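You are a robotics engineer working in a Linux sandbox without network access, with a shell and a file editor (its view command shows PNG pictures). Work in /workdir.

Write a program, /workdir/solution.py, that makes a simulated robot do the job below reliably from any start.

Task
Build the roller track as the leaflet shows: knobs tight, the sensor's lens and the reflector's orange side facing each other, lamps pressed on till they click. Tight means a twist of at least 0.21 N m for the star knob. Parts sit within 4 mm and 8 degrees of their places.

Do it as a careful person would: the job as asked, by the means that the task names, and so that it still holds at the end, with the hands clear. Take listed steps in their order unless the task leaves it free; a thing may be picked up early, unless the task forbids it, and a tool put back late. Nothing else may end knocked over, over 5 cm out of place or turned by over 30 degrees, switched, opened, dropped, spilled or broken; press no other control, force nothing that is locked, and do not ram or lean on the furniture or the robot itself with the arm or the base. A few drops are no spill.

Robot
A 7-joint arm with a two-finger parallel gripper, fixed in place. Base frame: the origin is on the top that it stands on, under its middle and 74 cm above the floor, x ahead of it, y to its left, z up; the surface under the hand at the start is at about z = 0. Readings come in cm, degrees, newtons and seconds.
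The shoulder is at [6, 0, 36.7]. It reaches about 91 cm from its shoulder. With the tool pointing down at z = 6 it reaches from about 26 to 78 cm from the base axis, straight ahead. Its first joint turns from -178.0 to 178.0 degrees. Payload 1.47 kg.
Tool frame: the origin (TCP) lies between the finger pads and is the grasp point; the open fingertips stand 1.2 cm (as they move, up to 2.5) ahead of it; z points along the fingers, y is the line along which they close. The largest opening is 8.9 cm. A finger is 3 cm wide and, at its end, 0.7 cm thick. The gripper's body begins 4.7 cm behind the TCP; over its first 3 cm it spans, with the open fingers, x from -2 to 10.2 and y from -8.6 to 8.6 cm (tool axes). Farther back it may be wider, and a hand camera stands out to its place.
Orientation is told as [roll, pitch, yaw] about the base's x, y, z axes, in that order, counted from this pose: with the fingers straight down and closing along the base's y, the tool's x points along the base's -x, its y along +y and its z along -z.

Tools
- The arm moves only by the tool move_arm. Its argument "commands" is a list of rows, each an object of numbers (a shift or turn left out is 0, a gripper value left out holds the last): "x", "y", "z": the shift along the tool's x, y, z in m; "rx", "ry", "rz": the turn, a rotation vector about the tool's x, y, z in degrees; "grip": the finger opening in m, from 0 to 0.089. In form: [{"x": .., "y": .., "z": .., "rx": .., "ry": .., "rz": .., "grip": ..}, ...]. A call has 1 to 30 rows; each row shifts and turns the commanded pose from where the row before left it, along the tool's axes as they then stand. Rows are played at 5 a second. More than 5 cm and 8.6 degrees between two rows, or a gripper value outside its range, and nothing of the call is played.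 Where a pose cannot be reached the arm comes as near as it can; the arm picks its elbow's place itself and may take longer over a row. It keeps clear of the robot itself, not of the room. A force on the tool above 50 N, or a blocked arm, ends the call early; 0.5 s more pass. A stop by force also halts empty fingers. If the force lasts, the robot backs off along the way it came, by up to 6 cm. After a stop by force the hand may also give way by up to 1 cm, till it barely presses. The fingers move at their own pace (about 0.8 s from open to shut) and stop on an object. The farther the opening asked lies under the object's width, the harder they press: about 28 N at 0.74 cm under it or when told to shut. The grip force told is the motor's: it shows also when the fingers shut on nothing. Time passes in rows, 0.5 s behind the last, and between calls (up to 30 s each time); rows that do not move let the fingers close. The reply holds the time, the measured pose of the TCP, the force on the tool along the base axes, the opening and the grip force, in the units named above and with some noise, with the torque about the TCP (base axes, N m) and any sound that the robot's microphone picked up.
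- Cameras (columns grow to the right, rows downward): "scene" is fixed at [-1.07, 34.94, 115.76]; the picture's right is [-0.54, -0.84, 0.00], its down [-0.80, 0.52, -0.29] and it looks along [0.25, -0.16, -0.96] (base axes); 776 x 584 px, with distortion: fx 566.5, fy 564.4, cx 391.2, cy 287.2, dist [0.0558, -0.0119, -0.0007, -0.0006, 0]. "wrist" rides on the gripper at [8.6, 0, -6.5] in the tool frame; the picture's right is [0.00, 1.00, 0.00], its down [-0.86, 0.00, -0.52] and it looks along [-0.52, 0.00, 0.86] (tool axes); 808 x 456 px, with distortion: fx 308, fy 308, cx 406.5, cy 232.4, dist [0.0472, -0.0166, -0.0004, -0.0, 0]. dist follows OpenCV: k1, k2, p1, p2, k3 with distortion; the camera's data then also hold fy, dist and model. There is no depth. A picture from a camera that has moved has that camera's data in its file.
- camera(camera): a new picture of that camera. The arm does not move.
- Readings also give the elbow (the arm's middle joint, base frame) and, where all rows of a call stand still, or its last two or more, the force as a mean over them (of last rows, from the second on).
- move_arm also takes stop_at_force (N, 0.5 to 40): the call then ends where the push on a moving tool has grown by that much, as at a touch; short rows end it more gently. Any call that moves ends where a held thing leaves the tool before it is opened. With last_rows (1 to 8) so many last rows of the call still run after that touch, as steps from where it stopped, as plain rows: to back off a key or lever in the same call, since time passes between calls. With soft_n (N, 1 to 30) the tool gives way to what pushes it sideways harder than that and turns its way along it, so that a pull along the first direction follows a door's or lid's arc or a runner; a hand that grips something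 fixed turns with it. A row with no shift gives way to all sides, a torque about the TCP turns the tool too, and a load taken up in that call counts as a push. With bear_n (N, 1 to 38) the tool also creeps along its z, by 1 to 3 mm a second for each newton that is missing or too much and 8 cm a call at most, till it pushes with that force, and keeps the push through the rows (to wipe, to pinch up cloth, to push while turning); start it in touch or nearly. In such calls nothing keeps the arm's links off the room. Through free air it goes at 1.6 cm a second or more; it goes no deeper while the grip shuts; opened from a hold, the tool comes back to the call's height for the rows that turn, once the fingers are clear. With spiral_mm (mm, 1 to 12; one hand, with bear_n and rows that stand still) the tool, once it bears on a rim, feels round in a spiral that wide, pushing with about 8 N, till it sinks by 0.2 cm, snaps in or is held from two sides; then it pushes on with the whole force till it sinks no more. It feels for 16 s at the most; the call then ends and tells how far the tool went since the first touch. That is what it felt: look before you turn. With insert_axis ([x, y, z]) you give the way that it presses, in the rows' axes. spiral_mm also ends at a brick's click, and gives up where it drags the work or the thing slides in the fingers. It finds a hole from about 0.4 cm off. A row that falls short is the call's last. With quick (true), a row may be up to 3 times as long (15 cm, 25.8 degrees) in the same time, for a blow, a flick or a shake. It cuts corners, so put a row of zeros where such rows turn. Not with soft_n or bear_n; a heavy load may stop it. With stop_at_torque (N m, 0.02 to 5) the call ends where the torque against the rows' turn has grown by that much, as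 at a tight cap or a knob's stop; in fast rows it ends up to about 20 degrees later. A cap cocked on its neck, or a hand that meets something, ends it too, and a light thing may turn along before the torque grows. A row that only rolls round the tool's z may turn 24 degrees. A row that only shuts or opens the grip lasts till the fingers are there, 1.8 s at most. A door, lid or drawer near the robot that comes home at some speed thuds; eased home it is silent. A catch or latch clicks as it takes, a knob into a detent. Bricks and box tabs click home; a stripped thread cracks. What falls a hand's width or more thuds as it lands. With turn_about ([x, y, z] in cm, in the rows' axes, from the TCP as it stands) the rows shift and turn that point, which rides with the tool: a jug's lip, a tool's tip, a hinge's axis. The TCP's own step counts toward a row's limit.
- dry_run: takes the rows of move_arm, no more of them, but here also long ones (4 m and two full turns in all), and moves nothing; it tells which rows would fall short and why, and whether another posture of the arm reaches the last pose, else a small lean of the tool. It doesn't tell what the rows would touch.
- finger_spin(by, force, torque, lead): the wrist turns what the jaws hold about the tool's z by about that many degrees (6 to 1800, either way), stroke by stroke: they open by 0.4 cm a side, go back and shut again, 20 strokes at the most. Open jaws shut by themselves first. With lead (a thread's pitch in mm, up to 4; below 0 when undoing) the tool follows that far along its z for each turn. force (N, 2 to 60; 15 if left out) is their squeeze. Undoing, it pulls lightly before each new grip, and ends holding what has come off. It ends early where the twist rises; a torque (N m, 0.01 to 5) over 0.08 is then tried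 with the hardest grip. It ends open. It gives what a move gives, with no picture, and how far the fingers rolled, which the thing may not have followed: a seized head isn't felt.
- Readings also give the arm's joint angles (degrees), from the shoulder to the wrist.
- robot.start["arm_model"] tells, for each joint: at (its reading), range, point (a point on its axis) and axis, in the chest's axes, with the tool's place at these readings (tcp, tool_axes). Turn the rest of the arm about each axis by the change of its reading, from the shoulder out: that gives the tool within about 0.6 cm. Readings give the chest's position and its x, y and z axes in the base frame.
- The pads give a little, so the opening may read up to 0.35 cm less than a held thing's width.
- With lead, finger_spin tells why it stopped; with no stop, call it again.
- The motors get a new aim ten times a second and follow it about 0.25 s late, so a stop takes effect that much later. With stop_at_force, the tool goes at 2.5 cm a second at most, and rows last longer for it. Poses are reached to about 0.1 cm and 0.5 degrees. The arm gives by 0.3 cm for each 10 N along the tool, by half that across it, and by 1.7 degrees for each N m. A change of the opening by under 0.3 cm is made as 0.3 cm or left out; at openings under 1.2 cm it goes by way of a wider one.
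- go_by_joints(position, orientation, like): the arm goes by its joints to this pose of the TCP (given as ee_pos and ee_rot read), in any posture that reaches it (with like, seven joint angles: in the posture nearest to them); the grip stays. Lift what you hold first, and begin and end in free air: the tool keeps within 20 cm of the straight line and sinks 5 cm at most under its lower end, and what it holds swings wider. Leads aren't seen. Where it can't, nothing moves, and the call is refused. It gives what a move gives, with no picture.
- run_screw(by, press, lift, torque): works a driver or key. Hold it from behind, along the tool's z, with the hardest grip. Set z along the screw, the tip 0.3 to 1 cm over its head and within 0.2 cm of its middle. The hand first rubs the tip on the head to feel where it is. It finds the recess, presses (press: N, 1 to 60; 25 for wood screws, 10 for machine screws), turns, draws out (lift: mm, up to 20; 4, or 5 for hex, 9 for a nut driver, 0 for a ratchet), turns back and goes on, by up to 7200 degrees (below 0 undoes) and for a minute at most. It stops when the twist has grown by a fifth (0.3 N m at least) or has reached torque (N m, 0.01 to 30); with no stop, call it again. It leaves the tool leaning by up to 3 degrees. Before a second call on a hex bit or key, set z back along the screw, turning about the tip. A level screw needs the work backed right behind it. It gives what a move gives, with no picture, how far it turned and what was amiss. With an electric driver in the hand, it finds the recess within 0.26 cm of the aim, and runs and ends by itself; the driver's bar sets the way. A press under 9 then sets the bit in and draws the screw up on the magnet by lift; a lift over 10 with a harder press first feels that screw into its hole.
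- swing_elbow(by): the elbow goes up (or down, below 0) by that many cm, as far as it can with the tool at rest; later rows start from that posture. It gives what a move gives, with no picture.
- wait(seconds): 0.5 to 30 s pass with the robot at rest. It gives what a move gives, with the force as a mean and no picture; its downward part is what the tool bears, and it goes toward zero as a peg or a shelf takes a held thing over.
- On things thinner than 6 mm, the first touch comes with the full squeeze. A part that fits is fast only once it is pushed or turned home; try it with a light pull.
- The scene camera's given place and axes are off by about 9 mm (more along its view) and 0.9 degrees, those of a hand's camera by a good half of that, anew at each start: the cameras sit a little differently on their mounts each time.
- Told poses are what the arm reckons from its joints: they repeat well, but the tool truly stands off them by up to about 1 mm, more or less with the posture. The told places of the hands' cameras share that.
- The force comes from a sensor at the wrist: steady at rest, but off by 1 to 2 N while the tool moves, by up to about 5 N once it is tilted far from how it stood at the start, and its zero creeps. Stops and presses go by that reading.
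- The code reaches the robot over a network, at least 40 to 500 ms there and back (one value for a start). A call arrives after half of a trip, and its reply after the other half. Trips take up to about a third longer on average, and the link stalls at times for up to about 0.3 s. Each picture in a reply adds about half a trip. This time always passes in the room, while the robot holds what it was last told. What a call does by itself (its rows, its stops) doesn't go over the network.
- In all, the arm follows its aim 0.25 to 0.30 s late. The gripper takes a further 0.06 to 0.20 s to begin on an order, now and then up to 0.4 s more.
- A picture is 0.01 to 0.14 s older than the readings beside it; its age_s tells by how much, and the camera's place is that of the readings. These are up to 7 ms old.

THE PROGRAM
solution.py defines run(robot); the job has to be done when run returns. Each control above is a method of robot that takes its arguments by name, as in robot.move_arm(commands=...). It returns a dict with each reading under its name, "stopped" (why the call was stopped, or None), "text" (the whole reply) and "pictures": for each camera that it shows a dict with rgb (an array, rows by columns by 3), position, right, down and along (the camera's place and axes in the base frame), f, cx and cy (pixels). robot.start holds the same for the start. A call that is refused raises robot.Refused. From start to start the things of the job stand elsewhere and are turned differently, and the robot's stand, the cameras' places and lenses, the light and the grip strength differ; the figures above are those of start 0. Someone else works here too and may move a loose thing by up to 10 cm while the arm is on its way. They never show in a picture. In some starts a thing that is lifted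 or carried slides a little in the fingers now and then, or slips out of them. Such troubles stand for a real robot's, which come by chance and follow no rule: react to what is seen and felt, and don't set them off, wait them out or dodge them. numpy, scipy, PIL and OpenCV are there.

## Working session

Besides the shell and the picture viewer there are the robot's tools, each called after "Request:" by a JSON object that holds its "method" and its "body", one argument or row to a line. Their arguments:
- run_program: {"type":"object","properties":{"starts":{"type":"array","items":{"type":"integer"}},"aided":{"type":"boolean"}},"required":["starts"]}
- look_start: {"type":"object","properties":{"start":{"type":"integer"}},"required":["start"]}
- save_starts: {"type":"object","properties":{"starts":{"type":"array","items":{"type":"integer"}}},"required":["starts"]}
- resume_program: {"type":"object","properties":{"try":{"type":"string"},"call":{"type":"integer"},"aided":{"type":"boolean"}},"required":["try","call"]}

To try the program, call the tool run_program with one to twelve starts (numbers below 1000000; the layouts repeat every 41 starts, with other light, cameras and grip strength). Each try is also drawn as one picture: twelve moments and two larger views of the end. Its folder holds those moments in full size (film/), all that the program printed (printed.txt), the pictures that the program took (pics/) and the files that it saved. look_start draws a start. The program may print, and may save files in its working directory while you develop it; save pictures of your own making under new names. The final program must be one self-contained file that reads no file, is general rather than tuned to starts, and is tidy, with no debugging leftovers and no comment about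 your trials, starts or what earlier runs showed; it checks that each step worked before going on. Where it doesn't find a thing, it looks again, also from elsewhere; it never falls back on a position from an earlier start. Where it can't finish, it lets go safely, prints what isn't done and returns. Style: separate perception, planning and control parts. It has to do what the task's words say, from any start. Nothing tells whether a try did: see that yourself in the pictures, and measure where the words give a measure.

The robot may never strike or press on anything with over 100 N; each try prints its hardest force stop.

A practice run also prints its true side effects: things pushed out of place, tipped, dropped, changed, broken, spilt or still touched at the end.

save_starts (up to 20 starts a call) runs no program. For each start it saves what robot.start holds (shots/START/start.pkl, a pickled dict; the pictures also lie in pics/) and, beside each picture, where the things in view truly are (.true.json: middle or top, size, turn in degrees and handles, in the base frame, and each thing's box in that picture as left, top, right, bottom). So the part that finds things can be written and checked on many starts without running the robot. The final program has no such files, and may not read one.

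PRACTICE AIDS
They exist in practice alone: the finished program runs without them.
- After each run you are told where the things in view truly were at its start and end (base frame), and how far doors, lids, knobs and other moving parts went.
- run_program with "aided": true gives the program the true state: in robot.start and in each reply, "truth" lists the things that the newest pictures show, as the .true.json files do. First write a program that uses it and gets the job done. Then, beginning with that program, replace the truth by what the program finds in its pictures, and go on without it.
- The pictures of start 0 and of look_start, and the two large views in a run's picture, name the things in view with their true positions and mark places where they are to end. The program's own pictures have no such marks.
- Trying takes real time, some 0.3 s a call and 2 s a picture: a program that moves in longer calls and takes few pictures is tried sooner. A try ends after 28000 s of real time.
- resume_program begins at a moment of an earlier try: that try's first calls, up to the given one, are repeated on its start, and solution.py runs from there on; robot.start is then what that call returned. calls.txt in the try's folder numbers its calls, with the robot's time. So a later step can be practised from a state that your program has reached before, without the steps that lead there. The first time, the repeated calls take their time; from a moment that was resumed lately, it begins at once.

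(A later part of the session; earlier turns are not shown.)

```bash
cd /workdir && cat src/a_head.py src/b_geometry.py src/c_shapes.py
```

```text
"""Builds the roller track that the leaflet shows.

Parts of this file: geometry and the shapes of the kit; perception (pictures to poses);
planning (grips, views and free paths); control (the arm); the job itself.
Lengths are in cm. A pose is a 4 x 4 matrix in the robot's base frame.
"""
import collections
import contextlib
import functools
import itertools
import re

import cv2
import numpy as np
from scipy import ndimage
from scipy.sparse.csgraph import dijkstra
from scipy.spatial.transform import Rotation


# ======================================================================================
# Geometry
# ======================================================================================

X, Y, Z = np.eye(3)


def dot(a, b):
    return np.einsum('...i,...i', a, b)


def length(v):
    return np.sqrt(dot(v, v))


def unit(v):
    return v / (length(v)[..., None] + 1e-12)


def spin(axis, degrees):
    """Rotation matrices about coordinate axis 0, 1 or 2."""
    angle = np.radians(degrees)
    i, j = (axis + 1) % 3, (axis + 2) % 3
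    matrix = np.zeros(np.shape(angle) + (3, 3))
    matrix[..., axis, axis] = 1
    matrix[..., i, i] = matrix[..., j, j] = np.cos(angle)
    matrix[..., j, i] = np.sin(angle)
    matrix[..., i, j] = -np.sin(angle)
    return matrix


def pose(position=(0, 0, 0), rotation=np.eye(3)):
    matrix = np.eye(4)
    matrix[:3, :3], matrix[:3, 3] = rotation, position
    return matrix


def turned(axis, degrees):
    return pose(rotation=spin(axis, degrees))


def flat_pose(x, y, yaw, z=0.0):
    return pose((x, y, z), spin(2, yaw))


def inverse(matrix):
    return pose(-matrix[:3, :3].T @ matrix[:3, 3], matrix[:3, :3].T)


def apply(matrix, points):
    return np.asarray(points, float) @ matrix[:3, :3].T + matrix[:3, 3]


def shifted(matrix, by):
    return pose(matrix[:3, 3] + by, matrix[:3, :3])


def nudged(matrix, step):
    """The pose shifted by step[:3] and turned about its origin by the vector step[3:] (rad)."""
    return pose(matrix[:3, 3] + step[:3], Rotation.from_rotvec(step[3:]).as_matrix() @ matrix[:3, :3])


def difference(a, b):
    """The step that nudges pose a into pose b."""
    return np.r_[b[:3, 3] - a[:3, 3], Rotation.from_matrix(b[:3, :3] @ a[:3, :3].T).as_rotvec()]


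def apart(a, b):
    """Distance (cm) and angle (degrees) between two poses."""
    step = difference(a, b)
    return length(step[:3]), np.degrees(length(step[3:]))


def between(a, b, shift=1.0, angle=5.0):
    """Poses on the straight way from a (left out) to b, at most shift and angle apart."""
    step = difference(a, b)
    far, turn = apart(a, b)
    count = int(max(1, np.ceil(far / shift), np.ceil(turn / angle)))
    return [nudged(a, step * (i + 1) / count) for i in range(count)]


def angle_between(a, b):
    return np.degrees(np.arccos(np.clip(unit(a) @ unit(b), -1, 1)))


def heading(v):
    return np.degrees(np.arctan2(v[1], v[0]))


def wrapped(degrees):
    return (degrees + 180) % 360 - 180


def aligning(a, b):
    """The smallest rotation that takes direction a to direction b."""
    axis = np.cross(a, b)
    return Rotation.from_rotvec(unit(axis) * np.arctan2(length(axis), a @ b)).as_matrix()


class Solid:
    """A union of painted boxes and cylinders; a cylinder's axis is its own z."""

    def __init__(self, round_, centre, axes, half, paint):
        self.round, self.centre, self.axes, self.half, self.paint = round_, centre, axes, half, paint

    def fields(self):
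        return self.round, self.centre, self.axes, self.half, self.paint

    def __len__(self):
        return len(self.round)

    def __add__(self, other):
        return union([self, other])

    def __getitem__(self, which):
        return Solid(*(field[which] for field in self.fields()))

    def at(self, matrix):
        return Solid(self.round, apply(matrix, self.centre), matrix[:3, :3] @ self.axes, self.half, self.paint)

    def bounds(self):
        """Lower and upper corners of a box along the axes around each piece."""
        boxy = np.einsum('nij,nj->ni', np.abs(self.axes), self.half)
        along = np.abs(self.axes[:, :, 2])
        rounded = along * self.half[:, 2:] + np.sqrt(np.clip(1 - along ** 2, 0, 1)) * self.half[:, :1]
        reach = np.where(self.round[:, None], rounded, boxy)
        return self.centre - reach, self.centre + reach

    def distance(self, points, limit=3.0):
        """Signed distance of each point from the surface, capped at limit (one or one a point)."""
        flat = points.reshape(-1, 3)
        result = np.broadcast_to(limit, points.shape[:-1]).astype(float).ravel()
        low, high = self.bounds
        margin = result.max()
        close = ((low - margin < flat.max(0)) & (high + margin > flat.min(0))).all(1)
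        for i in np.nonzero(close)[0]:
            near = np.nonzero(((flat > low[i] - margin) & (flat < high[i] + margin)).all(1))[0]
            local = np.abs((flat[near] - self.centre[i]) @ self.axes[i])
            if self.round[i]:
                out = np.c_[np.hypot(local[:, 0], local[:, 1]), local[:, 2]] - self.half[i, 1:]
            else:
                out = local - self.half[i]
            gap = np.sqrt((np.maximum(out, 0) ** 2).sum(1)) + np.minimum(out.max(1), 0)
            result[near] = np.minimum(result[near], gap)
        return result.reshape(points.shape[:-1])

    def cast(self, eye, rays):
        """Where unit rays from eye first hit: depth (inf if not), piece (-1 if not), normal."""
        depth, piece, normal = np.full(len(rays), np.inf), np.full(len(rays), -1), np.zeros_like(rays)
        offset = self.centre - eye
        reach = (self.half ** 2).sum(1)
        span = (offset ** 2).sum(1)
        along = offset @ rays.T
        i, k = np.nonzero((span < reach)[:, None] | ((along > 0) & ((span - reach)[:, None] < along ** 2)))
        if not len(i):
            return depth, piece, normal
        start = -np.einsum('ni,nij->nj', offset, self.axes)[i]
        way = np.einsum('ni,nij->nj', rays[k], self.axes[i])
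        way[np.abs(way) < 1e-9] = 1e-9
        middle, spread = -start / way, self.half[i] / np.abs(way)
        enter, leave = middle - spread, middle + spread
        tube = self.round[i]
        a = (way[tube, :2] ** 2).sum(1)
        b = (start[tube, :2] * way[tube, :2]).sum(1) / a
        root = b * b - ((start[tube, :2] ** 2).sum(1) - self.half[i[tube], 0] ** 2) / a
        root = np.sign(root) * np.sqrt(np.abs(root))
        enter[tube, :2], leave[tube, :2] = (-b - root)[:, None], (-b + root)[:, None]
        first = enter.max(1)
        hits = np.nonzero((first < leave.min(1)) & (first > 0))[0]
        hits = hits[np.argsort(first[hits], kind='stable')]
        hits = hits[np.unique(k[hits], return_index=True)[1]]
        face = enter[hits].argmax(1)
        local = -np.eye(3)[face] * np.sign(way[hits])
        side = tube[hits] & (face < 2)
        local[side] = unit((start[hits] + first[hits, None] * way[hits])[side] * (1, 1, 0))
        depth[k[hits]], piece[k[hits]] = first[hits], i[hits]
        normal[k[hits]] = np.einsum('nij,nj->ni', self.axes[i[hits]], local)
        return depth, piece, normal

    def outline(self, eye, spacing):
        """Points and tangents on all edges, and on the cylinders' flanks as seen from eye."""
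        points, tangents = [], []
        for tube, centre, axes, half in zip(self.round, self.centre, self.axes, self.half):
            if tube:
                count = int(max(8, 2 * np.pi * half[0] / spacing))
                ring = spin(2, np.arange(count) * 360 / count)
                local = [ring[:, :, 0] * half[0] + end * half[2] * Z for end in (-1, 1)]
                way = [ring[:, :, 1]] * 2
                seen_from = (eye - centre) @ axes
                spread = np.degrees(np.arccos(min(1, half[0] / (np.hypot(*seen_from[:2]) + 1e-9))))
                steps = spaced(half[2], spacing)[:, None] * Z
                for side in (-1, 1):
                    local.append(spin(2, heading(seen_from) + side * spread)[:, 0] * half[0] + steps)
                    way.append(np.broadcast_to(Z, steps.shape))
            else:
                local, way = [], []
                for axis in range(3):
                    steps = spaced(half[axis], spacing)[:, None] * np.eye(3)[axis]
                    corners = np.roll([(0, 1, 1), (0, 1, -1), (0, -1, 1), (0, -1, -1)], axis, 1) * half
                    local.append((corners[:, None] + steps).reshape(-1, 3))
                    way.append(np.broadcast_to(np.eye(3)[axis], local[-1].shape))
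            points.append(np.concatenate(local) @ axes.T + centre)
            tangents.append(np.concatenate(way) @ axes.T)
        return np.concatenate(points), np.concatenate(tangents)

    def skin(self, spacing):
        """Points on the outer surface, with their normals and paints."""
        points, normals, paints = [], [], []
        for tube, centre, axes, half, paint in zip(*self.fields()):
            local, out = [], []
            steps = [np.linspace(-h, h, int(np.ceil(2 * h / spacing)) + 1) for h in half]
            if tube:
                count = int(max(8, 2 * np.pi * half[0] / spacing))
                ring = spin(2, np.arange(count) * 360 / count)[:, :, 0]
                local.append((ring * half[0] + steps[2][:, None, None] * Z).reshape(-1, 3))
                out.append(np.tile(ring, (len(steps[2]), 1)))
            for axis in ((2,) if tube else range(3)):
                for side in (-1, 1):
                    grid = [[side * half[i]] if i == axis else steps[i] for i in range(3)]
                    face = np.stack(np.meshgrid(*grid), -1).reshape(-1, 3)
                    local.append(face[np.hypot(face[:, 0], face[:, 1]) < half[0]] if tube else face)
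                    out.append(np.broadcast_to(side * np.eye(3)[axis], local[-1].shape))
            points.append(np.concatenate(local) @ axes.T + centre)
            normals.append(np.concatenate(out) @ axes.T)
            paints.append(np.full(len(points[-1]), paint))
        points, normals, paints = map(np.concatenate, (points, normals, paints))
        outer = self.distance(points + 0.02 * normals) > 0.01
        return points[outer], normals[outer], paints[outer]


def spaced(half, spacing):
    count = int(max(1, round(2 * half / spacing)))
    return ((np.arange(count) + 0.5) / count * 2 - 1) * half


def union(solids):
    return Solid(*(np.concatenate(field) for field in zip(*(solid.fields() for solid in solids))))


def box(xs, ys, zs, paint):
    ends = np.array([xs, ys, zs], float)
    half = np.abs(ends[:, 1] - ends[:, 0]) / 2
    return Solid(np.array([False]), ends.mean(1)[None], np.eye(3)[None], half[None], np.array([paint]))


def rod(radius, zs, paint, at=(0, 0)):
    centre = np.array([[at[0], at[1], np.mean(zs)]], float)
    half = np.array([[radius, radius, abs(zs[1] - zs[0]) / 2]])
    return Solid(np.array([True]), centre, np.eye(3)[None], half, np.array([paint]))


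def around(middle, half):
    return middle - half, middle + half


# ======================================================================================
# The shapes of the kit, its holders and the hand
# ======================================================================================

BLUE, CYAN, YELLOW, ORANGE, RED, GREEN, WOOD, PAPER, BLACK, WHITE, METAL, PLAIN, BRIGHT, SHINY = range(14)

# The frame's x points to the lamp's side, its y from the end stop to the first roller.
FRAME_TOP = 6.2
ROLLER_SLOTS = 17.85 - 4.6 * np.arange(8)
STOP_SLOT = -18.52
STUDS = [(x, y) for x in (10.0, -10.0) for y in (15.2, -11.8)]
STUD_TOP = 7.3
SOCKET_X, SOCKET_Y = 12.55, -3.95
POST, POST_SEAT = (13.7, 6.0), 11.2
RAIL_PLATE = 0.3
RACK_SLOTS = 4.18 * np.arange(8) - 16.0
RACK_STOP, RACK_FLOOR, RACK_AXLE, RACK_TOP = 16.7, 0.8, 2.4, 3.0
BOARD_TOP = 1.2
PEGS = [(-12.0 + 7.5 * i, 3.0) for i in range(4)]
HOLDERS = [(-11.5, -3.0), (-4.5, -3.0)]
LAMP_HEIGHT = 3.5
KNOB_TORQUE, KNOB_LEAD = 0.3, 1.25
LAMP_PUSHES, DRAG_PUSH = (28, 36), 5
WIDE = 8.9


def socket_shape(x, y, zs, paint):
    walls = []
    for side in (-1, 1):
        walls.append(box((x + side * 0.58, x + side * 1.25), around(y, 1.25), zs, paint))
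        walls.append(box(around(x, 0.58), (y + side * 0.58, y + side * 1.25), zs, paint))
    return union(walls)


def frame_shape():
    pieces = []
    cuts = [-20.45, *around(STOP_SLOT, 0.28)]
    cuts += [edge for slot in ROLLER_SLOTS[::-1] for edge in around(slot, 0.6)] + [20.45]
    whole = around(0, 20.45)
    for side in (-1, 1):
        strip = (7.8 * side, 9.0 * side)
        pieces += [box(strip, cuts[i:i + 2], (5.0, FRAME_TOP), BLUE) for i in range(0, len(cuts), 2)]
        pieces += [box(strip, (cuts[2], 20.45), (3.7, 5.0), BLUE), box(strip, cuts[:2], (3.0, 5.0), BLUE),
                   box(strip, (cuts[2], -17.0), (3.0, 3.7), BLUE), box(strip, (-20.45, -17.0), (2.5, 3.0), BLUE),
                   box((9.0 * side, 11.3 * side), whole, (4.2, FRAME_TOP), BLUE),
                   box((9.0 * side, 9.8 * side), whole, (0.3, 4.2), BLUE),
                   box((9.0 * side, 12.0 * side), whole, (0.0, 0.3), BLUE),
                   socket_shape(SOCKET_X * side, SOCKET_Y, (3.7, FRAME_TOP), BLUE)]
    pieces += [box((-9.0, 9.0), around(y, 0.97), (0.0, 2.15), METAL) for y in (-15.0, 0.0, 15.0)]
    pieces += [rod(0.3, (FRAME_TOP, STUD_TOP), METAL, stud) for stud in STUDS]
    pieces += [box((11.3, 15.6), around(POST[1], 2.0), (5.2, FRAME_TOP), BLUE),
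               rod(0.75, (FRAME_TOP, 10.2), BLACK, POST), rod(1.86, (10.2, POST_SEAT), BLACK, POST),
               rod(0.9, (POST_SEAT, POST_SEAT + 0.65), BLACK, POST)]
    return union(pieces)


def rack_shape():
    cuts = [-18.0] + [edge for slot in RACK_SLOTS for edge in around(slot, 0.55)] + [RACK_STOP - 0.4]
    pieces = [box((-18.0, 18.1), (-9.45, 9.45), (0, RACK_FLOOR), WOOD)]
    for side in (-1, 1):
        wall = (7.65 * side, 9.45 * side)
        pieces += [box(cuts[i:i + 2], wall, (2.1, RACK_TOP), WOOD) for i in range(0, len(cuts), 2)]
        pieces += [box((cuts[0], cuts[-1]), wall, (RACK_FLOOR, 2.1), WOOD),
                   box((15.3, cuts[-1]), (4.9 * side, 7.65 * side), (RACK_FLOOR, RACK_TOP), WOOD),
                   box((17.1, 18.1), (4.9 * side, 9.45 * side), (RACK_FLOOR, RACK_TOP), WOOD)]
    return union(pieces)


def board_shape():
    pieces = [box((-15.0, 15.0), (-5.5, 5.5), (0, BOARD_TOP), WOOD)]
    pieces += [rod(0.27, (BOARD_TOP, 2.1), WOOD, peg) for peg in PEGS]
    pieces += [socket_shape(x, y, (BOARD_TOP, 2.8), WOOD) for x, y in HOLDERS]
    return union(pieces)


def roller_shape(paint):
    return union([rod(1.25, (-7.15, 7.15), paint), rod(0.3, (-8.8, 8.8), METAL),
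                  rod(1.22, (7.15, 7.3), BLACK), rod(1.22, (-7.3, -7.15), BLACK)])


def stop_shape():
    stripes = (-3.5, -2.45, -1.05, 1.05, 2.45, 3.5)
    return union([box((-0.2, 0.2), (-8.8, 8.8), stripes[i:i + 2], WHITE if i % 2 else RED) for i in range(5)])


def rail_shape():
    """The origin lies on the underside, midway between the holes; the wall is on the +x side."""
    holes = [rod(0.5, (-0.01, RAIL_PLATE + 0.01), PLAIN, (0, y)) for y in (-13.5, 13.5)]
    return union([box((-1.25, 1.95), (-18.7, 18.7), (0, RAIL_PLATE), YELLOW),
                  box((1.95, 2.25), (-18.7, 18.7), (0, 2.37), YELLOW), *holes])


def hand_tip(opening):
    """How far the fingertips stand ahead of the TCP."""
    return np.sqrt(5.5 ** 2 - (opening / 2 - 0.9) ** 2) - 3.0


def finger_shapes(opening, grow=0.0):
    """Each finger is a stair of blocks: half width, reach out from the pad's face, and distance behind the tip."""
    tip = hand_tip(opening)
    stair = ((1.55, 0, 0.65, 0, 4.0), (0.95, 0.65, 1.2, 0.8, 4.0), (1.4, 0.2, 1.65, 3.3, 7.0), (1.1, 1.65, 2.3, 4.3, 8.5),
             (1.1, 2.3, 3.0, 4.95, 8.5), (1.1, 3.0, 4.8, 5.6, 8.5))
    return union([box(around(0, half + grow), (side * (opening / 2 + near - grow), side * (opening / 2 + far + grow)),
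                      (tip - end, tip - start + grow), BLACK) for half, near, far, start, end in stair for side in (-1, 1)])


PALM = union([box((-2.0, 2.8), (-5.2, 5.2), (-7.7, -4.7), BLACK), box((-3.75, 3.75), (-5.2, 5.2), (-16.0, -7.7), WHITE),
              box((-5.8, -3.3), (-2.5, 2.5), (-12.0, -8.0), BLACK), box((7.2, 10.9), (-1.4, 1.4), (-10.0, -6.3), BLACK),
              box((3.75, 9.0), (-1.4, 1.4), (-16.0, -9.0), BLACK), box((-1.5, 1.5), (-6.5, -3.8), (-18.0, -15.0), BLACK),
              rod(4.0, (-25.0, -16.0), WHITE)])
FRAME, RACK, BOARD = frame_shape(), rack_shape(), board_shape()
MAST = (-11.0, 17.0)
PEDESTAL = union([box((-15.0, 13.9), (-13.1, 21.3), (6.7, 10.1), BLACK), rod(13.0, (0.0, 6.7), BLACK),
                  rod(4.0, (10.1, 120.0), BLACK, MAST)])
LEAFLET = (box((0.0, 0.3), (-21.0, 21.0), (0.0, 30.2), PAPER).at(pose((0, 0, 0.3), spin(1, 30)))
           + box((0.5, 17.0), (-21.0, 21.0), (0.0, 0.4), BLACK))
BENCH = np.array([42.0, 60.0])
WALL = box((41.5, 60.0), (-150.0, 150.0), (0.0, 200.0), PLAIN)


class Kind:
    """A kind of part: its shape, the ways it can rest, and the paints by which it is spotted.

    A round part turns into itself about its own z, a two-ended one looks the same upside down; alike
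    holds all such turns. A long part has a bar (half width, half length, heights of its middle) by which
    it is spotted, and lies along y in its rests. A mark is the paint that tells its front.
    """

    def __init__(self, name, count, shape, cues, rests, round_=False, two_ended=False, bar=None, mark=None):
        self.name, self.count, self.shape, self.cues = name, count, shape, cues
        self.round, self.bar, self.mark = round_, bar, mark
        low, high = shape.bounds
        self.middle, self.size = (low.min(0) + high.max(0)) / 2, high.max(0) - low.min(0)
        self.points, self.normals, self.paints = shape.skin(0.9 if bar else 0.55)
        core = np.r_[self.points, self.points - 0.6 * self.normals, self.points - 1.2 * self.normals]
        depths = -shape.distance(core)
        self.core, self.depths = core[depths > -0.02], depths[depths > -0.02]
        self.rests = [self.resting(rotation) for rotation in rests]
        spins = [turned(2, turn) for turn in range(0, 360, (4 if bar else 10) if round_ else 180 if two_ended else 360)]
        self.alike = np.array(spins + [turn @ turned(0, 180) for turn in spins if two_ended])

    def resting(self, rotation):
        """The pose with these axes whose middle lies over the origin and whose foot is on the ground."""
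        middle = rotation @ self.middle
        return pose((-middle[0], -middle[1], -self.foot(pose(rotation=rotation))), rotation)

    def foot(self, place):
        return self.shape.at(place).bounds[0][:, 2].min()


def head_on_stem(*head):
    return union([box(around(0, 0.48), around(0, 0.48), (0, 4.85), METAL), *head])


def lamp_shape(paint, top):
    return union([rod(1.86, (0, 0.8), BLACK), rod(1.84, (0.8, LAMP_HEIGHT), paint), top])


UPRIGHT, LYING, UPSIDE_DOWN = np.eye(3), spin(0, 90), spin(0, 180)
ON_A_SIDE = [LYING @ spin(2, turn) for turn in (0, 90, 180, 270)]

STEEL_ROLLER = Kind('steel roller', 6, roller_shape(METAL), [SHINY], [LYING], True, True, (1.25, 7.3, (1.25, 2.4, 4.5, 7.0)))
BRAKE_ROLLER = Kind('brake roller', 2, roller_shape(ORANGE), [ORANGE], [LYING], True, True, (1.25, 7.2, (1.25, 2.4, 4.5, 7.0)))
END_STOP = Kind('end stop', 1, stop_shape(), [RED], [UPRIGHT, spin(1, 90)], False, True, (0.6, 8.8, (0.4, 4.3, 7.0)))
RAIL = Kind('guide rail', 2, rail_shape(), [YELLOW], [UPRIGHT, spin(1, 90), spin(1, 212)], bar=(1.7, 18.7, (0.8, 4.0, 7.5)))
KNOB = Kind('star knob', 4, rod(0.81, (0, 2.58), BLACK) + rod(1.48, (2.58, 3.87), BLACK), [BLACK],
            [UPRIGHT, LYING, UPSIDE_DOWN], True)
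SENSOR = Kind('sensor', 1, head_on_stem(box(around(0, 1.06), around(0, 0.98), (4.85, 8.0), CYAN),
                                        rod(0.6, (1.06, 1.2), RED).at(pose((0, 0, 6.4), spin(1, 90)))),
              [CYAN], [UPRIGHT, *ON_A_SIDE, UPSIDE_DOWN], mark=RED)
REFLECTOR = Kind('reflector', 1, head_on_stem(box(around(0, 0.57), around(0, 1.58), (4.85, 8.0), WHITE),
                                              box((0.57, 0.61), around(0, 1.4), (5.02, 7.82), ORANGE)),
                 [BRIGHT, ORANGE], [UPRIGHT, *ON_A_SIDE, UPSIDE_DOWN], mark=ORANGE)
GREEN_LAMP = Kind('green lamp', 1, lamp_shape(GREEN, rod(0.9, (LAMP_HEIGHT, LAMP_HEIGHT + 0.6), BLACK)), [GREEN],
                  [UPRIGHT, LYING, UPSIDE_DOWN], True)
RED_LAMP = Kind('red lamp', 1, lamp_shape(RED, rod(1.86, (LAMP_HEIGHT, LAMP_HEIGHT + 0.15), BLACK)), [RED],
                [UPRIGHT, LYING, UPSIDE_DOWN], True)
KINDS = [RAIL, BRAKE_ROLLER, END_STOP, STEEL_ROLLER, GREEN_LAMP, SENSOR, RED_LAMP, REFLECTOR, KNOB]


class Step:
    """A step of the leaflet: where a part goes in the frame's axes, and how it is fixed there.

    The part first meets the frame entry cm above its place; the hand may lean by so many degrees.
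    """

    def __init__(self, name, kind, position, rotation, entry, lean, fixing='laid'):
        self.name, self.kind, self.place = name, kind, pose(position, rotation)
        self.entry, self.lean, self.fixing = entry, lean, fixing


def leaflet_steps():
    steps = [Step(f'roller {i + 1}', STEEL_ROLLER if i < 6 else BRAKE_ROLLER, (0, y, 5.3), spin(1, 90), 1.2, 42)
             for i, y in enumerate(ROLLER_SLOTS)]
    steps.append(Step('end stop', END_STOP, (0, STOP_SLOT, 6.5), spin(2, 90), 3.2, 42))
    steps += [Step(f'{side} guide rail', RAIL, (x, 1.7, FRAME_TOP), spin(2, turn), 1.1, 42)
              for side, x, turn in (('far', 10, 180), ('near', -10, 0))]
    steps += [Step(f'star knob {i + 1}', KNOB, (x, y, FRAME_TOP + RAIL_PLATE), UPRIGHT, 0.8, 1, 'screwed')
              for i, (x, y) in enumerate(STUDS)]
    return steps + [Step('reflector', REFLECTOR, (SOCKET_X, SOCKET_Y, 4.2), spin(2, 180), 2.0, 42),
                    Step('sensor', SENSOR, (-SOCKET_X, SOCKET_Y, 4.2), UPRIGHT, 2.0, 42),
                    Step('green lamp', GREEN_LAMP, (*POST, POST_SEAT), UPRIGHT, 0.65, 1, 'clicked'),
                    Step('red lamp', RED_LAMP, (*POST, POST_SEAT + LAMP_HEIGHT + 0.1), UPRIGHT, 0.6, 1, 'clicked')]


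STEPS = leaflet_steps()
TRACK = union([step.kind.shape.at(step.place) for step in STEPS])
```

```bash
cd /workdir && cat src/d_vision.py
```

```text
# ======================================================================================
# Perception: pictures, colours and the fitting of shapes to edges
# ======================================================================================

# Paint: hue (degrees), its tolerance, least and greatest saturation.
COLOURS = {BLUE: (221, 16, 0.30, 2), CYAN: (202, 10, 0.40, 2), YELLOW: (45, 9, 0.56, 2),
           ORANGE: (22, 9, 0.66, 2), RED: (1, 12, 0.48, 2), GREEN: (133, 20, 0.24, 2), WOOD: (32, 9, 0.26, 0.66)}


def ramp(value, zero, one):
    return np.clip((value - zero) / (one - zero), 0, 1)


def sample(image, pixels):
    """Values of an image at pixel positions given in an array of any shape."""
    flat = pixels.reshape(-1, 2).astype(np.float32)
    rows = -(-len(flat) // 1024)
    grid = np.resize(flat, (rows, 1024, 2))
    values = cv2.remap(image, grid, None, cv2.INTER_LINEAR, borderMode=cv2.BORDER_REPLICATE)
    return values.reshape(rows * 1024, -1)[:len(flat)].reshape(pixels.shape[:-1] + image.shape[2:])


class Camera:
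    """What is learnt about a camera: how it truly sits, and how the grey table looks in it."""

    def __init__(self):
        self.mount = np.eye(4)
        self.grey = None
        self.calibrated = False

    def balance(self, pictures):
        pixels = np.concatenate([cv2.blur(rgb, (5, 5))[::4, ::4].reshape(-1, 3) for rgb in pictures]) + 1.0
        pixels = pixels[pixels.mean(1) > 0.6 * np.median(pixels)]
        tint = np.log(pixels / pixels.mean(1, keepdims=True))
        centre = np.zeros(3)
        for reach in (0.25, 0.12, 0.06, 0.04):
            close = length(tint - centre) < reach
            centre = np.median(tint[close], axis=0)
        self.grey = np.median(pixels[close], axis=0)


class View:
    """One picture, with the pose that it was taken from."""

    def __init__(self, picture, camera, tool=None, opening=None):
        self.rgb, self.camera, self.tool, self.opening = np.ascontiguousarray(picture['rgb']), camera, tool, opening
        axes = Rotation.from_matrix(np.array([picture['right'], picture['down'], picture['along']]).T)
        self.told = pose(picture['position'], axes.as_matrix())
        self.slack = np.zeros(6)
        self.focal = np.array([picture['f'], picture.get('fy', picture['f'])])
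        self.middle = np.array([picture['cx'], picture['cy']])
        self.bend = np.array(picture.get('dist', np.zeros(5)), float)
        self.size = np.array(self.rgb.shape[1::-1])
        self.maps, self.telling = {}, {}
        self.depth = self.behind = None
        self.update()

    def update(self):
        self.pose = nudged(self.told @ self.camera.mount, self.slack)
        self.eye = self.pose[:3, 3]

    def project(self, points):
        local = (points - self.eye) @ self.pose[:3, :3]
        depth = np.maximum(local[..., 2], 1e-3)
        x, y = local[..., 0] / depth, local[..., 1] / depth
        square = np.minimum(x * x + y * y, 2.8)
        k1, k2, p1, p2, k3 = self.bend
        scale = 1 + square * (k1 + square * (k2 + square * k3))
        skew = np.where(square < 2.8, 1.0, 0.0)
        return self.middle + self.focal * np.stack([x * scale + skew * (2 * p1 * x * y + p2 * (square + 2 * x * x)),
                                                    y * scale + skew * (2 * p2 * x * y + p1 * (square + 2 * y * y))], -1)

    def rays(self, pixels):
        matrix = np.array([[self.focal[0], 0, self.middle[0]], [0, self.focal[1], self.middle[1]], [0, 0, 1]])
        flat = cv2.undistortPoints(np.array(pixels, float).reshape(-1, 1, 2), matrix, self.bend).reshape(-1, 2)
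        return unit(np.c_[flat, np.ones(len(flat))]) @ self.pose[:3, :3].T

    def shows(self, pixels, border=3):
        """Whether pixels lie in the picture; before calibration, the fingers' corner is left out."""
        column, row, (width, height) = pixels[..., 0], pixels[..., 1], self.size
        inside = (column > border) & (column < width - 1 - border) & (row > border) & (row < height - 1 - border)
        if self.tool is not None and not self.camera.calibrated:
            inside &= (row < 0.55 * height) | (np.abs(column / width - 0.5) < 0.07)
        return inside

    def fingers(self, grow=0.12):
        if self.tool is None or not self.camera.calibrated:
            return FRAME[:0]
        return finger_shapes(self.opening, grow).at(nudged(self.tool, np.r_[self.slack[:3], 0, 0, 0]))

    def image(self):
        """The picture, slightly smoothed, in units of the table's grey."""
        if 'image' not in self.maps:
            self.maps['image'] = cv2.GaussianBlur((self.rgb / self.camera.grey).astype(np.float32), (0, 0), 0.7)
        return self.maps['image']

    def likeness(self, paint, pixels):
        """How well the colours at pixels go with a paint, from 0 to 1."""
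        if paint not in self.maps:
            self.maps[paint] = np.round(255 * self.paint_map(paint)).astype(np.uint8)
        return sample(self.maps[paint], pixels) / np.float32(255)

    def paint_map(self, paint):
        hue, saturation, value = cv2.split(cv2.cvtColor(self.image(), cv2.COLOR_RGB2HSV))
        saturation = saturation * value / (value + 0.04)
        if paint in COLOURS:
            middle, spread, low, high = COLOURS[paint]
            return (ramp(np.abs(wrapped(hue - middle)), spread + 3, spread - 3) * ramp(value, 0.08, 0.18)
                    * ramp(saturation, low - 0.07, low + 0.07) * ramp(saturation, high + 0.07, high - 0.07))
        if paint == BLACK:
            return ramp(value, 0.62, 0.38) * ramp(saturation * value, 0.17, 0.09)
        if paint == WHITE:
            return ramp(saturation, 0.36, 0.2) * ramp(value, 0.3, 0.5)
        if paint == PAPER:
            red, _, blue = cv2.split(cv2.blur(self.image(), (3, 3)))
            warmth = (red - blue) / (value + 0.05)
            return ramp(warmth, 0.005, 0.04) * ramp(warmth, 0.22, 0.15)
        if paint == BRIGHT:
            usual = cv2.medianBlur(np.clip(value * 100, 1, 255).astype(np.uint8), int(4000 / self.eye[2]) | 1) / 100
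            return ramp(value / np.maximum(usual, 0.95 * np.median(value)), 1.08, 1.25) * ramp(saturation, 0.3, 0.18)
        size = 0.3 * self.focal[0] / self.eye[2]
        change = np.hypot(*np.gradient(cv2.GaussianBlur(np.log(value + 0.1), (0, 0), size / 2))) * size
        return ramp(cv2.GaussianBlur(change, (0, 0), size), 0.04, 0.14) * ramp(saturation * value, 0.25, 0.12)

    def learn_backdrop(self, known):
        """Notes how far the known things are, and their paints, at every third pixel."""
        columns, rows = np.meshgrid(*(np.arange(1, size, 3) for size in self.size))
        solid = known + self.fingers(0.2)
        strips = np.array_split(self.rays(np.stack([columns, rows], -1)), 8)
        depth, piece, _ = map(np.concatenate, zip(*(solid.cast(self.eye, strip) for strip in strips)))
        self.depth = ndimage.minimum_filter(depth.reshape(rows.shape), 2)
        self.behind = np.where(piece < 0, PLAIN, solid.paint[piece]).reshape(rows.shape)
        self.telling = {}

    def reaches(self, points):
        """Whether points are in the picture and in front of the backdrop; their pixels and backdrop cells."""
        pixels = self.project(points)
        row, column = (np.clip(pixels[..., 1 - i] / 3, 0, size - 1).astype(int) for i, size in enumerate(self.depth.shape))
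        ahead = length(points - self.eye) < self.depth[row, column] + 0.6
        return self.shows(pixels) & ahead, pixels, (row, column)

    def testimony(self, points, paint):
        """How much the view has to say on whether points bear a paint, and what it says."""
        if paint not in self.telling:
            alike = [PAPER, paint] + ([METAL, BLACK] if paint in (BRIGHT, SHINY) else [])
            self.telling[paint] = ~ndimage.maximum_filter(np.isin(self.behind, alike), 3)
        seen, pixels, cells = self.reaches(points)
        return seen & self.telling[paint][cells], self.likeness(paint, pixels)


class Contour:
    """The edges of a solid that a view should show, and where the picture has them."""

    def __init__(self, solid, view, others=None, gap=4.0, fingers=None):
        self.view = view
        scale = length(solid.centre - view.eye).mean() / view.focal[0]
        points, tangents = solid.outline(view.eye, gap * scale)
        keep = view.shows(view.project(points))
        points, tangents = points[keep], tangents[keep]
        rays = unit(points - view.eye)
        depth = length(points - view.eye)
        across = np.cross(rays, tangents)
        fingers = view.fingers() if fingers is None else fingers
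        scene = union([solid, fingers] + ([] if others is None else [others]))
        keep = (solid.cast(view.eye, rays)[0] > depth - 0.06) & (length(across) > 0.25)
        keep &= scene[len(solid):].cast(view.eye, rays)[0] > depth - 0.5
        points, tangents, rays, depth, across = (a[keep] for a in (points, tangents, rays, depth, unit(across)))
        sides = []
        for sign in (-1, 1):
            beside = unit(rays + sign * across * 1.6 / view.focal[0])
            far, piece, normal = scene.cast(view.eye, beside)
            hit = view.eye + beside * np.minimum(far, 1e3)[:, None]
            sides.append((piece, normal, hit, np.where(piece < 0, PLAIN, scene.paint[piece])))
        (piece_a, normal_a, hit_a, paint_a), (piece_b, normal_b, hit_b, paint_b) = sides
        own = np.stack([(piece >= 0) & (piece < len(solid)) for piece in (piece_a, piece_b)], 1)
        on_finger = np.stack([(piece >= len(solid)) & (piece < len(solid) + len(fingers))
                              for piece in (piece_a, piece_b)], 1).any(1)
        crease = ((normal_a * normal_b).sum(1) < 0.8) | (np.abs(((hit_a - hit_b) * normal_a).sum(1)) > 0.25)
        border = (paint_a != paint_b) | ~own.all(1)
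        keep = own.any(1) & (border | crease) & ~(on_finger & (paint_a == paint_b))
        self.points, self.border, self.own = points[keep], border[keep], own[keep]
        self.paints = np.stack([paint_a, paint_b], 1)[keep]
        self.pixels = view.project(self.points)
        self.along = unit(view.project(self.points + 0.01 * tangents[keep]) - self.pixels)
        self.normal = self.along[:, ::-1] * (1, -1)
        toward = view.project(self.points + 0.01 * across[keep]) - self.pixels
        self.normal *= np.sign((self.normal * toward).sum(1))[:, None]
        self.slope = np.stack([((view.project(self.points + 0.01 * axis) - self.pixels) * self.normal).sum(1) * 100
                               for axis in np.eye(3)], 1)

    def search(self, reach):
        """Offsets (pixels, along the normals) of the best edges within reach, and their quality."""
        if not len(self.points):
            return np.zeros(0), np.zeros(0)
        steps = np.arange(-np.ceil(reach) - 3, np.ceil(reach) + 4)
        line = self.pixels[:, None] + steps[:, None] * self.normal[:, None]
        colour = np.mean([sample(self.view.image(), line + aside * self.along[:, None])
                          for aside in (-1.5, 0, 1.5)], 0)
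        change = colour[:, 2:] - colour[:, :-2]
        light = change.mean(2, keepdims=True)
        size = np.sqrt(light[..., 0] ** 2 + 1.5 * ((change - light) ** 2).sum(2))
        before, here, after = size[:, 1:-3], size[:, 2:-2], size[:, 3:-1]
        strength = here / (colour[:, 3:-3].mean(2) + 0.15)
        quality = np.where((here >= before) & (here > after), ramp(strength, 0.04, 0.2) + 0.3 * np.minimum(strength, 1), 0)
        for paint in np.unique(self.paints):
            if paint < METAL:
                rows = (self.paints == paint).any(1)
                like = self.view.likeness(paint, line[rows])
                for side, seen in enumerate((like[:, 1:-5], like[:, 5:-1])):
                    expected = (self.paints[rows, side] == paint)[:, None]
                    mine = self.own[rows, side][:, None]
                    quality[rows] *= np.where(expected, np.where(mine, 0.1 + 0.9 * seen, 0.6 + 0.4 * seen),
                                              1 - (0.4 if paint in (PAPER, BLACK, WHITE) else 0.75) * seen)
        best = (quality * np.exp(-(steps[3:-3] / reach) ** 2)).argmax(1)
        pick = np.arange(len(best)), best
        fine = 0.5 * (before[pick] - after[pick]) / (before[pick] - 2 * here[pick] + after[pick] - 1e-6)
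        return steps[3:-3][best] + np.clip(fine, -0.5, 0.5), np.minimum(quality[pick], 1)

    def rows(self, origin):
        """How the edges move along their normals when the solid is nudged about origin."""
        return np.c_[self.slope, np.cross(self.points - origin, self.slope)]


def robust_step(rows, offsets, weights, scale, stiffness, pull):
    """The step that best explains the offsets, held to pull by the stiffness matrix."""
    step = np.zeros(rows.shape[1])
    for widen in (2.0, 1.3, 1.0, 1.0):
        weight = weights / (1 + ((offsets - rows @ step) / (scale * widen)) ** 2) ** 2 / (4 * scale) ** 2
        normal = rows.T @ (rows * weight[:, None]) + stiffness
        step = np.linalg.solve(normal, rows.T @ (weight * offsets) + stiffness @ pull)
    return step, normal


def stiffness_of(shift, turn, axes=np.eye(3)):
    """Stiffness that lets a pose stray by about shift (cm) and turn (degrees) along the axes."""
    matrix = np.zeros((6, 6))
    matrix[:3, :3] = axes / (np.ones(3) * shift) ** 2 @ axes.T
    matrix[3:, 3:] = axes / np.radians(np.ones(3) * turn) ** 2 @ axes.T
    return matrix


def fit(shape, start, views, others, stiffness, reaches=(10, 6, 4, 2.5, 2), gap=4.0, pivot=None, anchor=None):
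    """Moves a shape from start onto its edges; gives the pose and the share of its border found."""
    middle = pose(shape.centre.mean(0) if pivot is None else pivot)
    here, anchor = start @ middle, (start if anchor is None else anchor) @ middle
    shape = shape.at(inverse(middle))
    found = 0.0
    for reach in reaches:
        contours = [Contour(shape.at(here), view, others, gap) for view in views]
        if sum(len(contour.points) for contour in contours) < 8:
            return start, 0.0
        rows = np.concatenate([contour.rows(here[:3, 3]) for contour in contours])
        border = np.concatenate([contour.border for contour in contours])
        offsets, quality = map(np.concatenate, zip(*(contour.search(reach) for contour in contours)))
        step, _ = robust_step(rows, offsets, quality * np.where(border, 1, 0.4), max(0.6, reach / 3), stiffness,
                              difference(here, anchor))
        here = nudged(here, step)
        found = (border * ramp(quality, 0.05, 0.4) * ramp(np.abs(offsets - rows @ step), 1.8, 0.8)).sum() / (border.sum() + 4)
    return here @ inverse(middle), found


def calibrate(frame, views, camera, reaches=(22, 16, 11, 8, 5, 4, 3, 2, 2)):
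    """Finds the frame's pose and the camera's true seat together, from views of the frame."""
    count = len(views)
    stiffness = np.zeros((12 + 6 * count,) * 2)
    stiffness[:6, :6] = stiffness_of((5, 5, 0.05), (0.03, 0.03, 10))
    stiffness[6:12, 6:12] = stiffness_of(0.6, 1.0)
    for reach in reaches:
        rows, offsets, weights = [], [], []
        for i, view in enumerate(views):
            contour = Contour(FRAME.at(frame), view, gap=5.0)
            offset, quality = contour.search(reach)
            block = np.zeros((len(offset), len(stiffness)))
            own = -contour.rows(view.eye)
            block[:, :6] = contour.rows(frame[:3, 3])
            block[:, 6:12] = np.c_[own[:, :3] @ view.told[:3, :3], own[:, 3:] @ view.told[:3, :3]]
            block[:, 12 + 6 * i:18 + 6 * i] = own
            stiffness[12 + 6 * i:18 + 6 * i, 12 + 6 * i:18 + 6 * i] = stiffness_of(0.05, 0.06)
            rows.append(block)
            offsets.append(offset)
            weights.append(quality * np.where(contour.border, 1, 0.3 if reach < 6 else 0))
        rows, offsets, weights = map(np.concatenate, (rows, offsets, weights))
        level = flat_pose(*frame[:2, 3], heading(frame[:3, 0]))
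        pull = np.concatenate([difference(frame, level), difference(camera.mount, np.eye(4))]
                              + [-view.slack for view in views])
        step, _ = robust_step(rows, offsets, weights, max(0.5, reach / 3), stiffness, pull)
        frame, camera.mount = nudged(frame, step[:6]), nudged(camera.mount, step[6:12])
        camera.calibrated = camera.calibrated or reach < 5
        for i, view in enumerate(views):
            view.slack = view.slack + step[12 + 6 * i:18 + 6 * i]
            view.update()
    return frame, (weights * (np.abs(offsets - rows @ step) < 1)).sum() / (weights.sum() + 1e-6)
```

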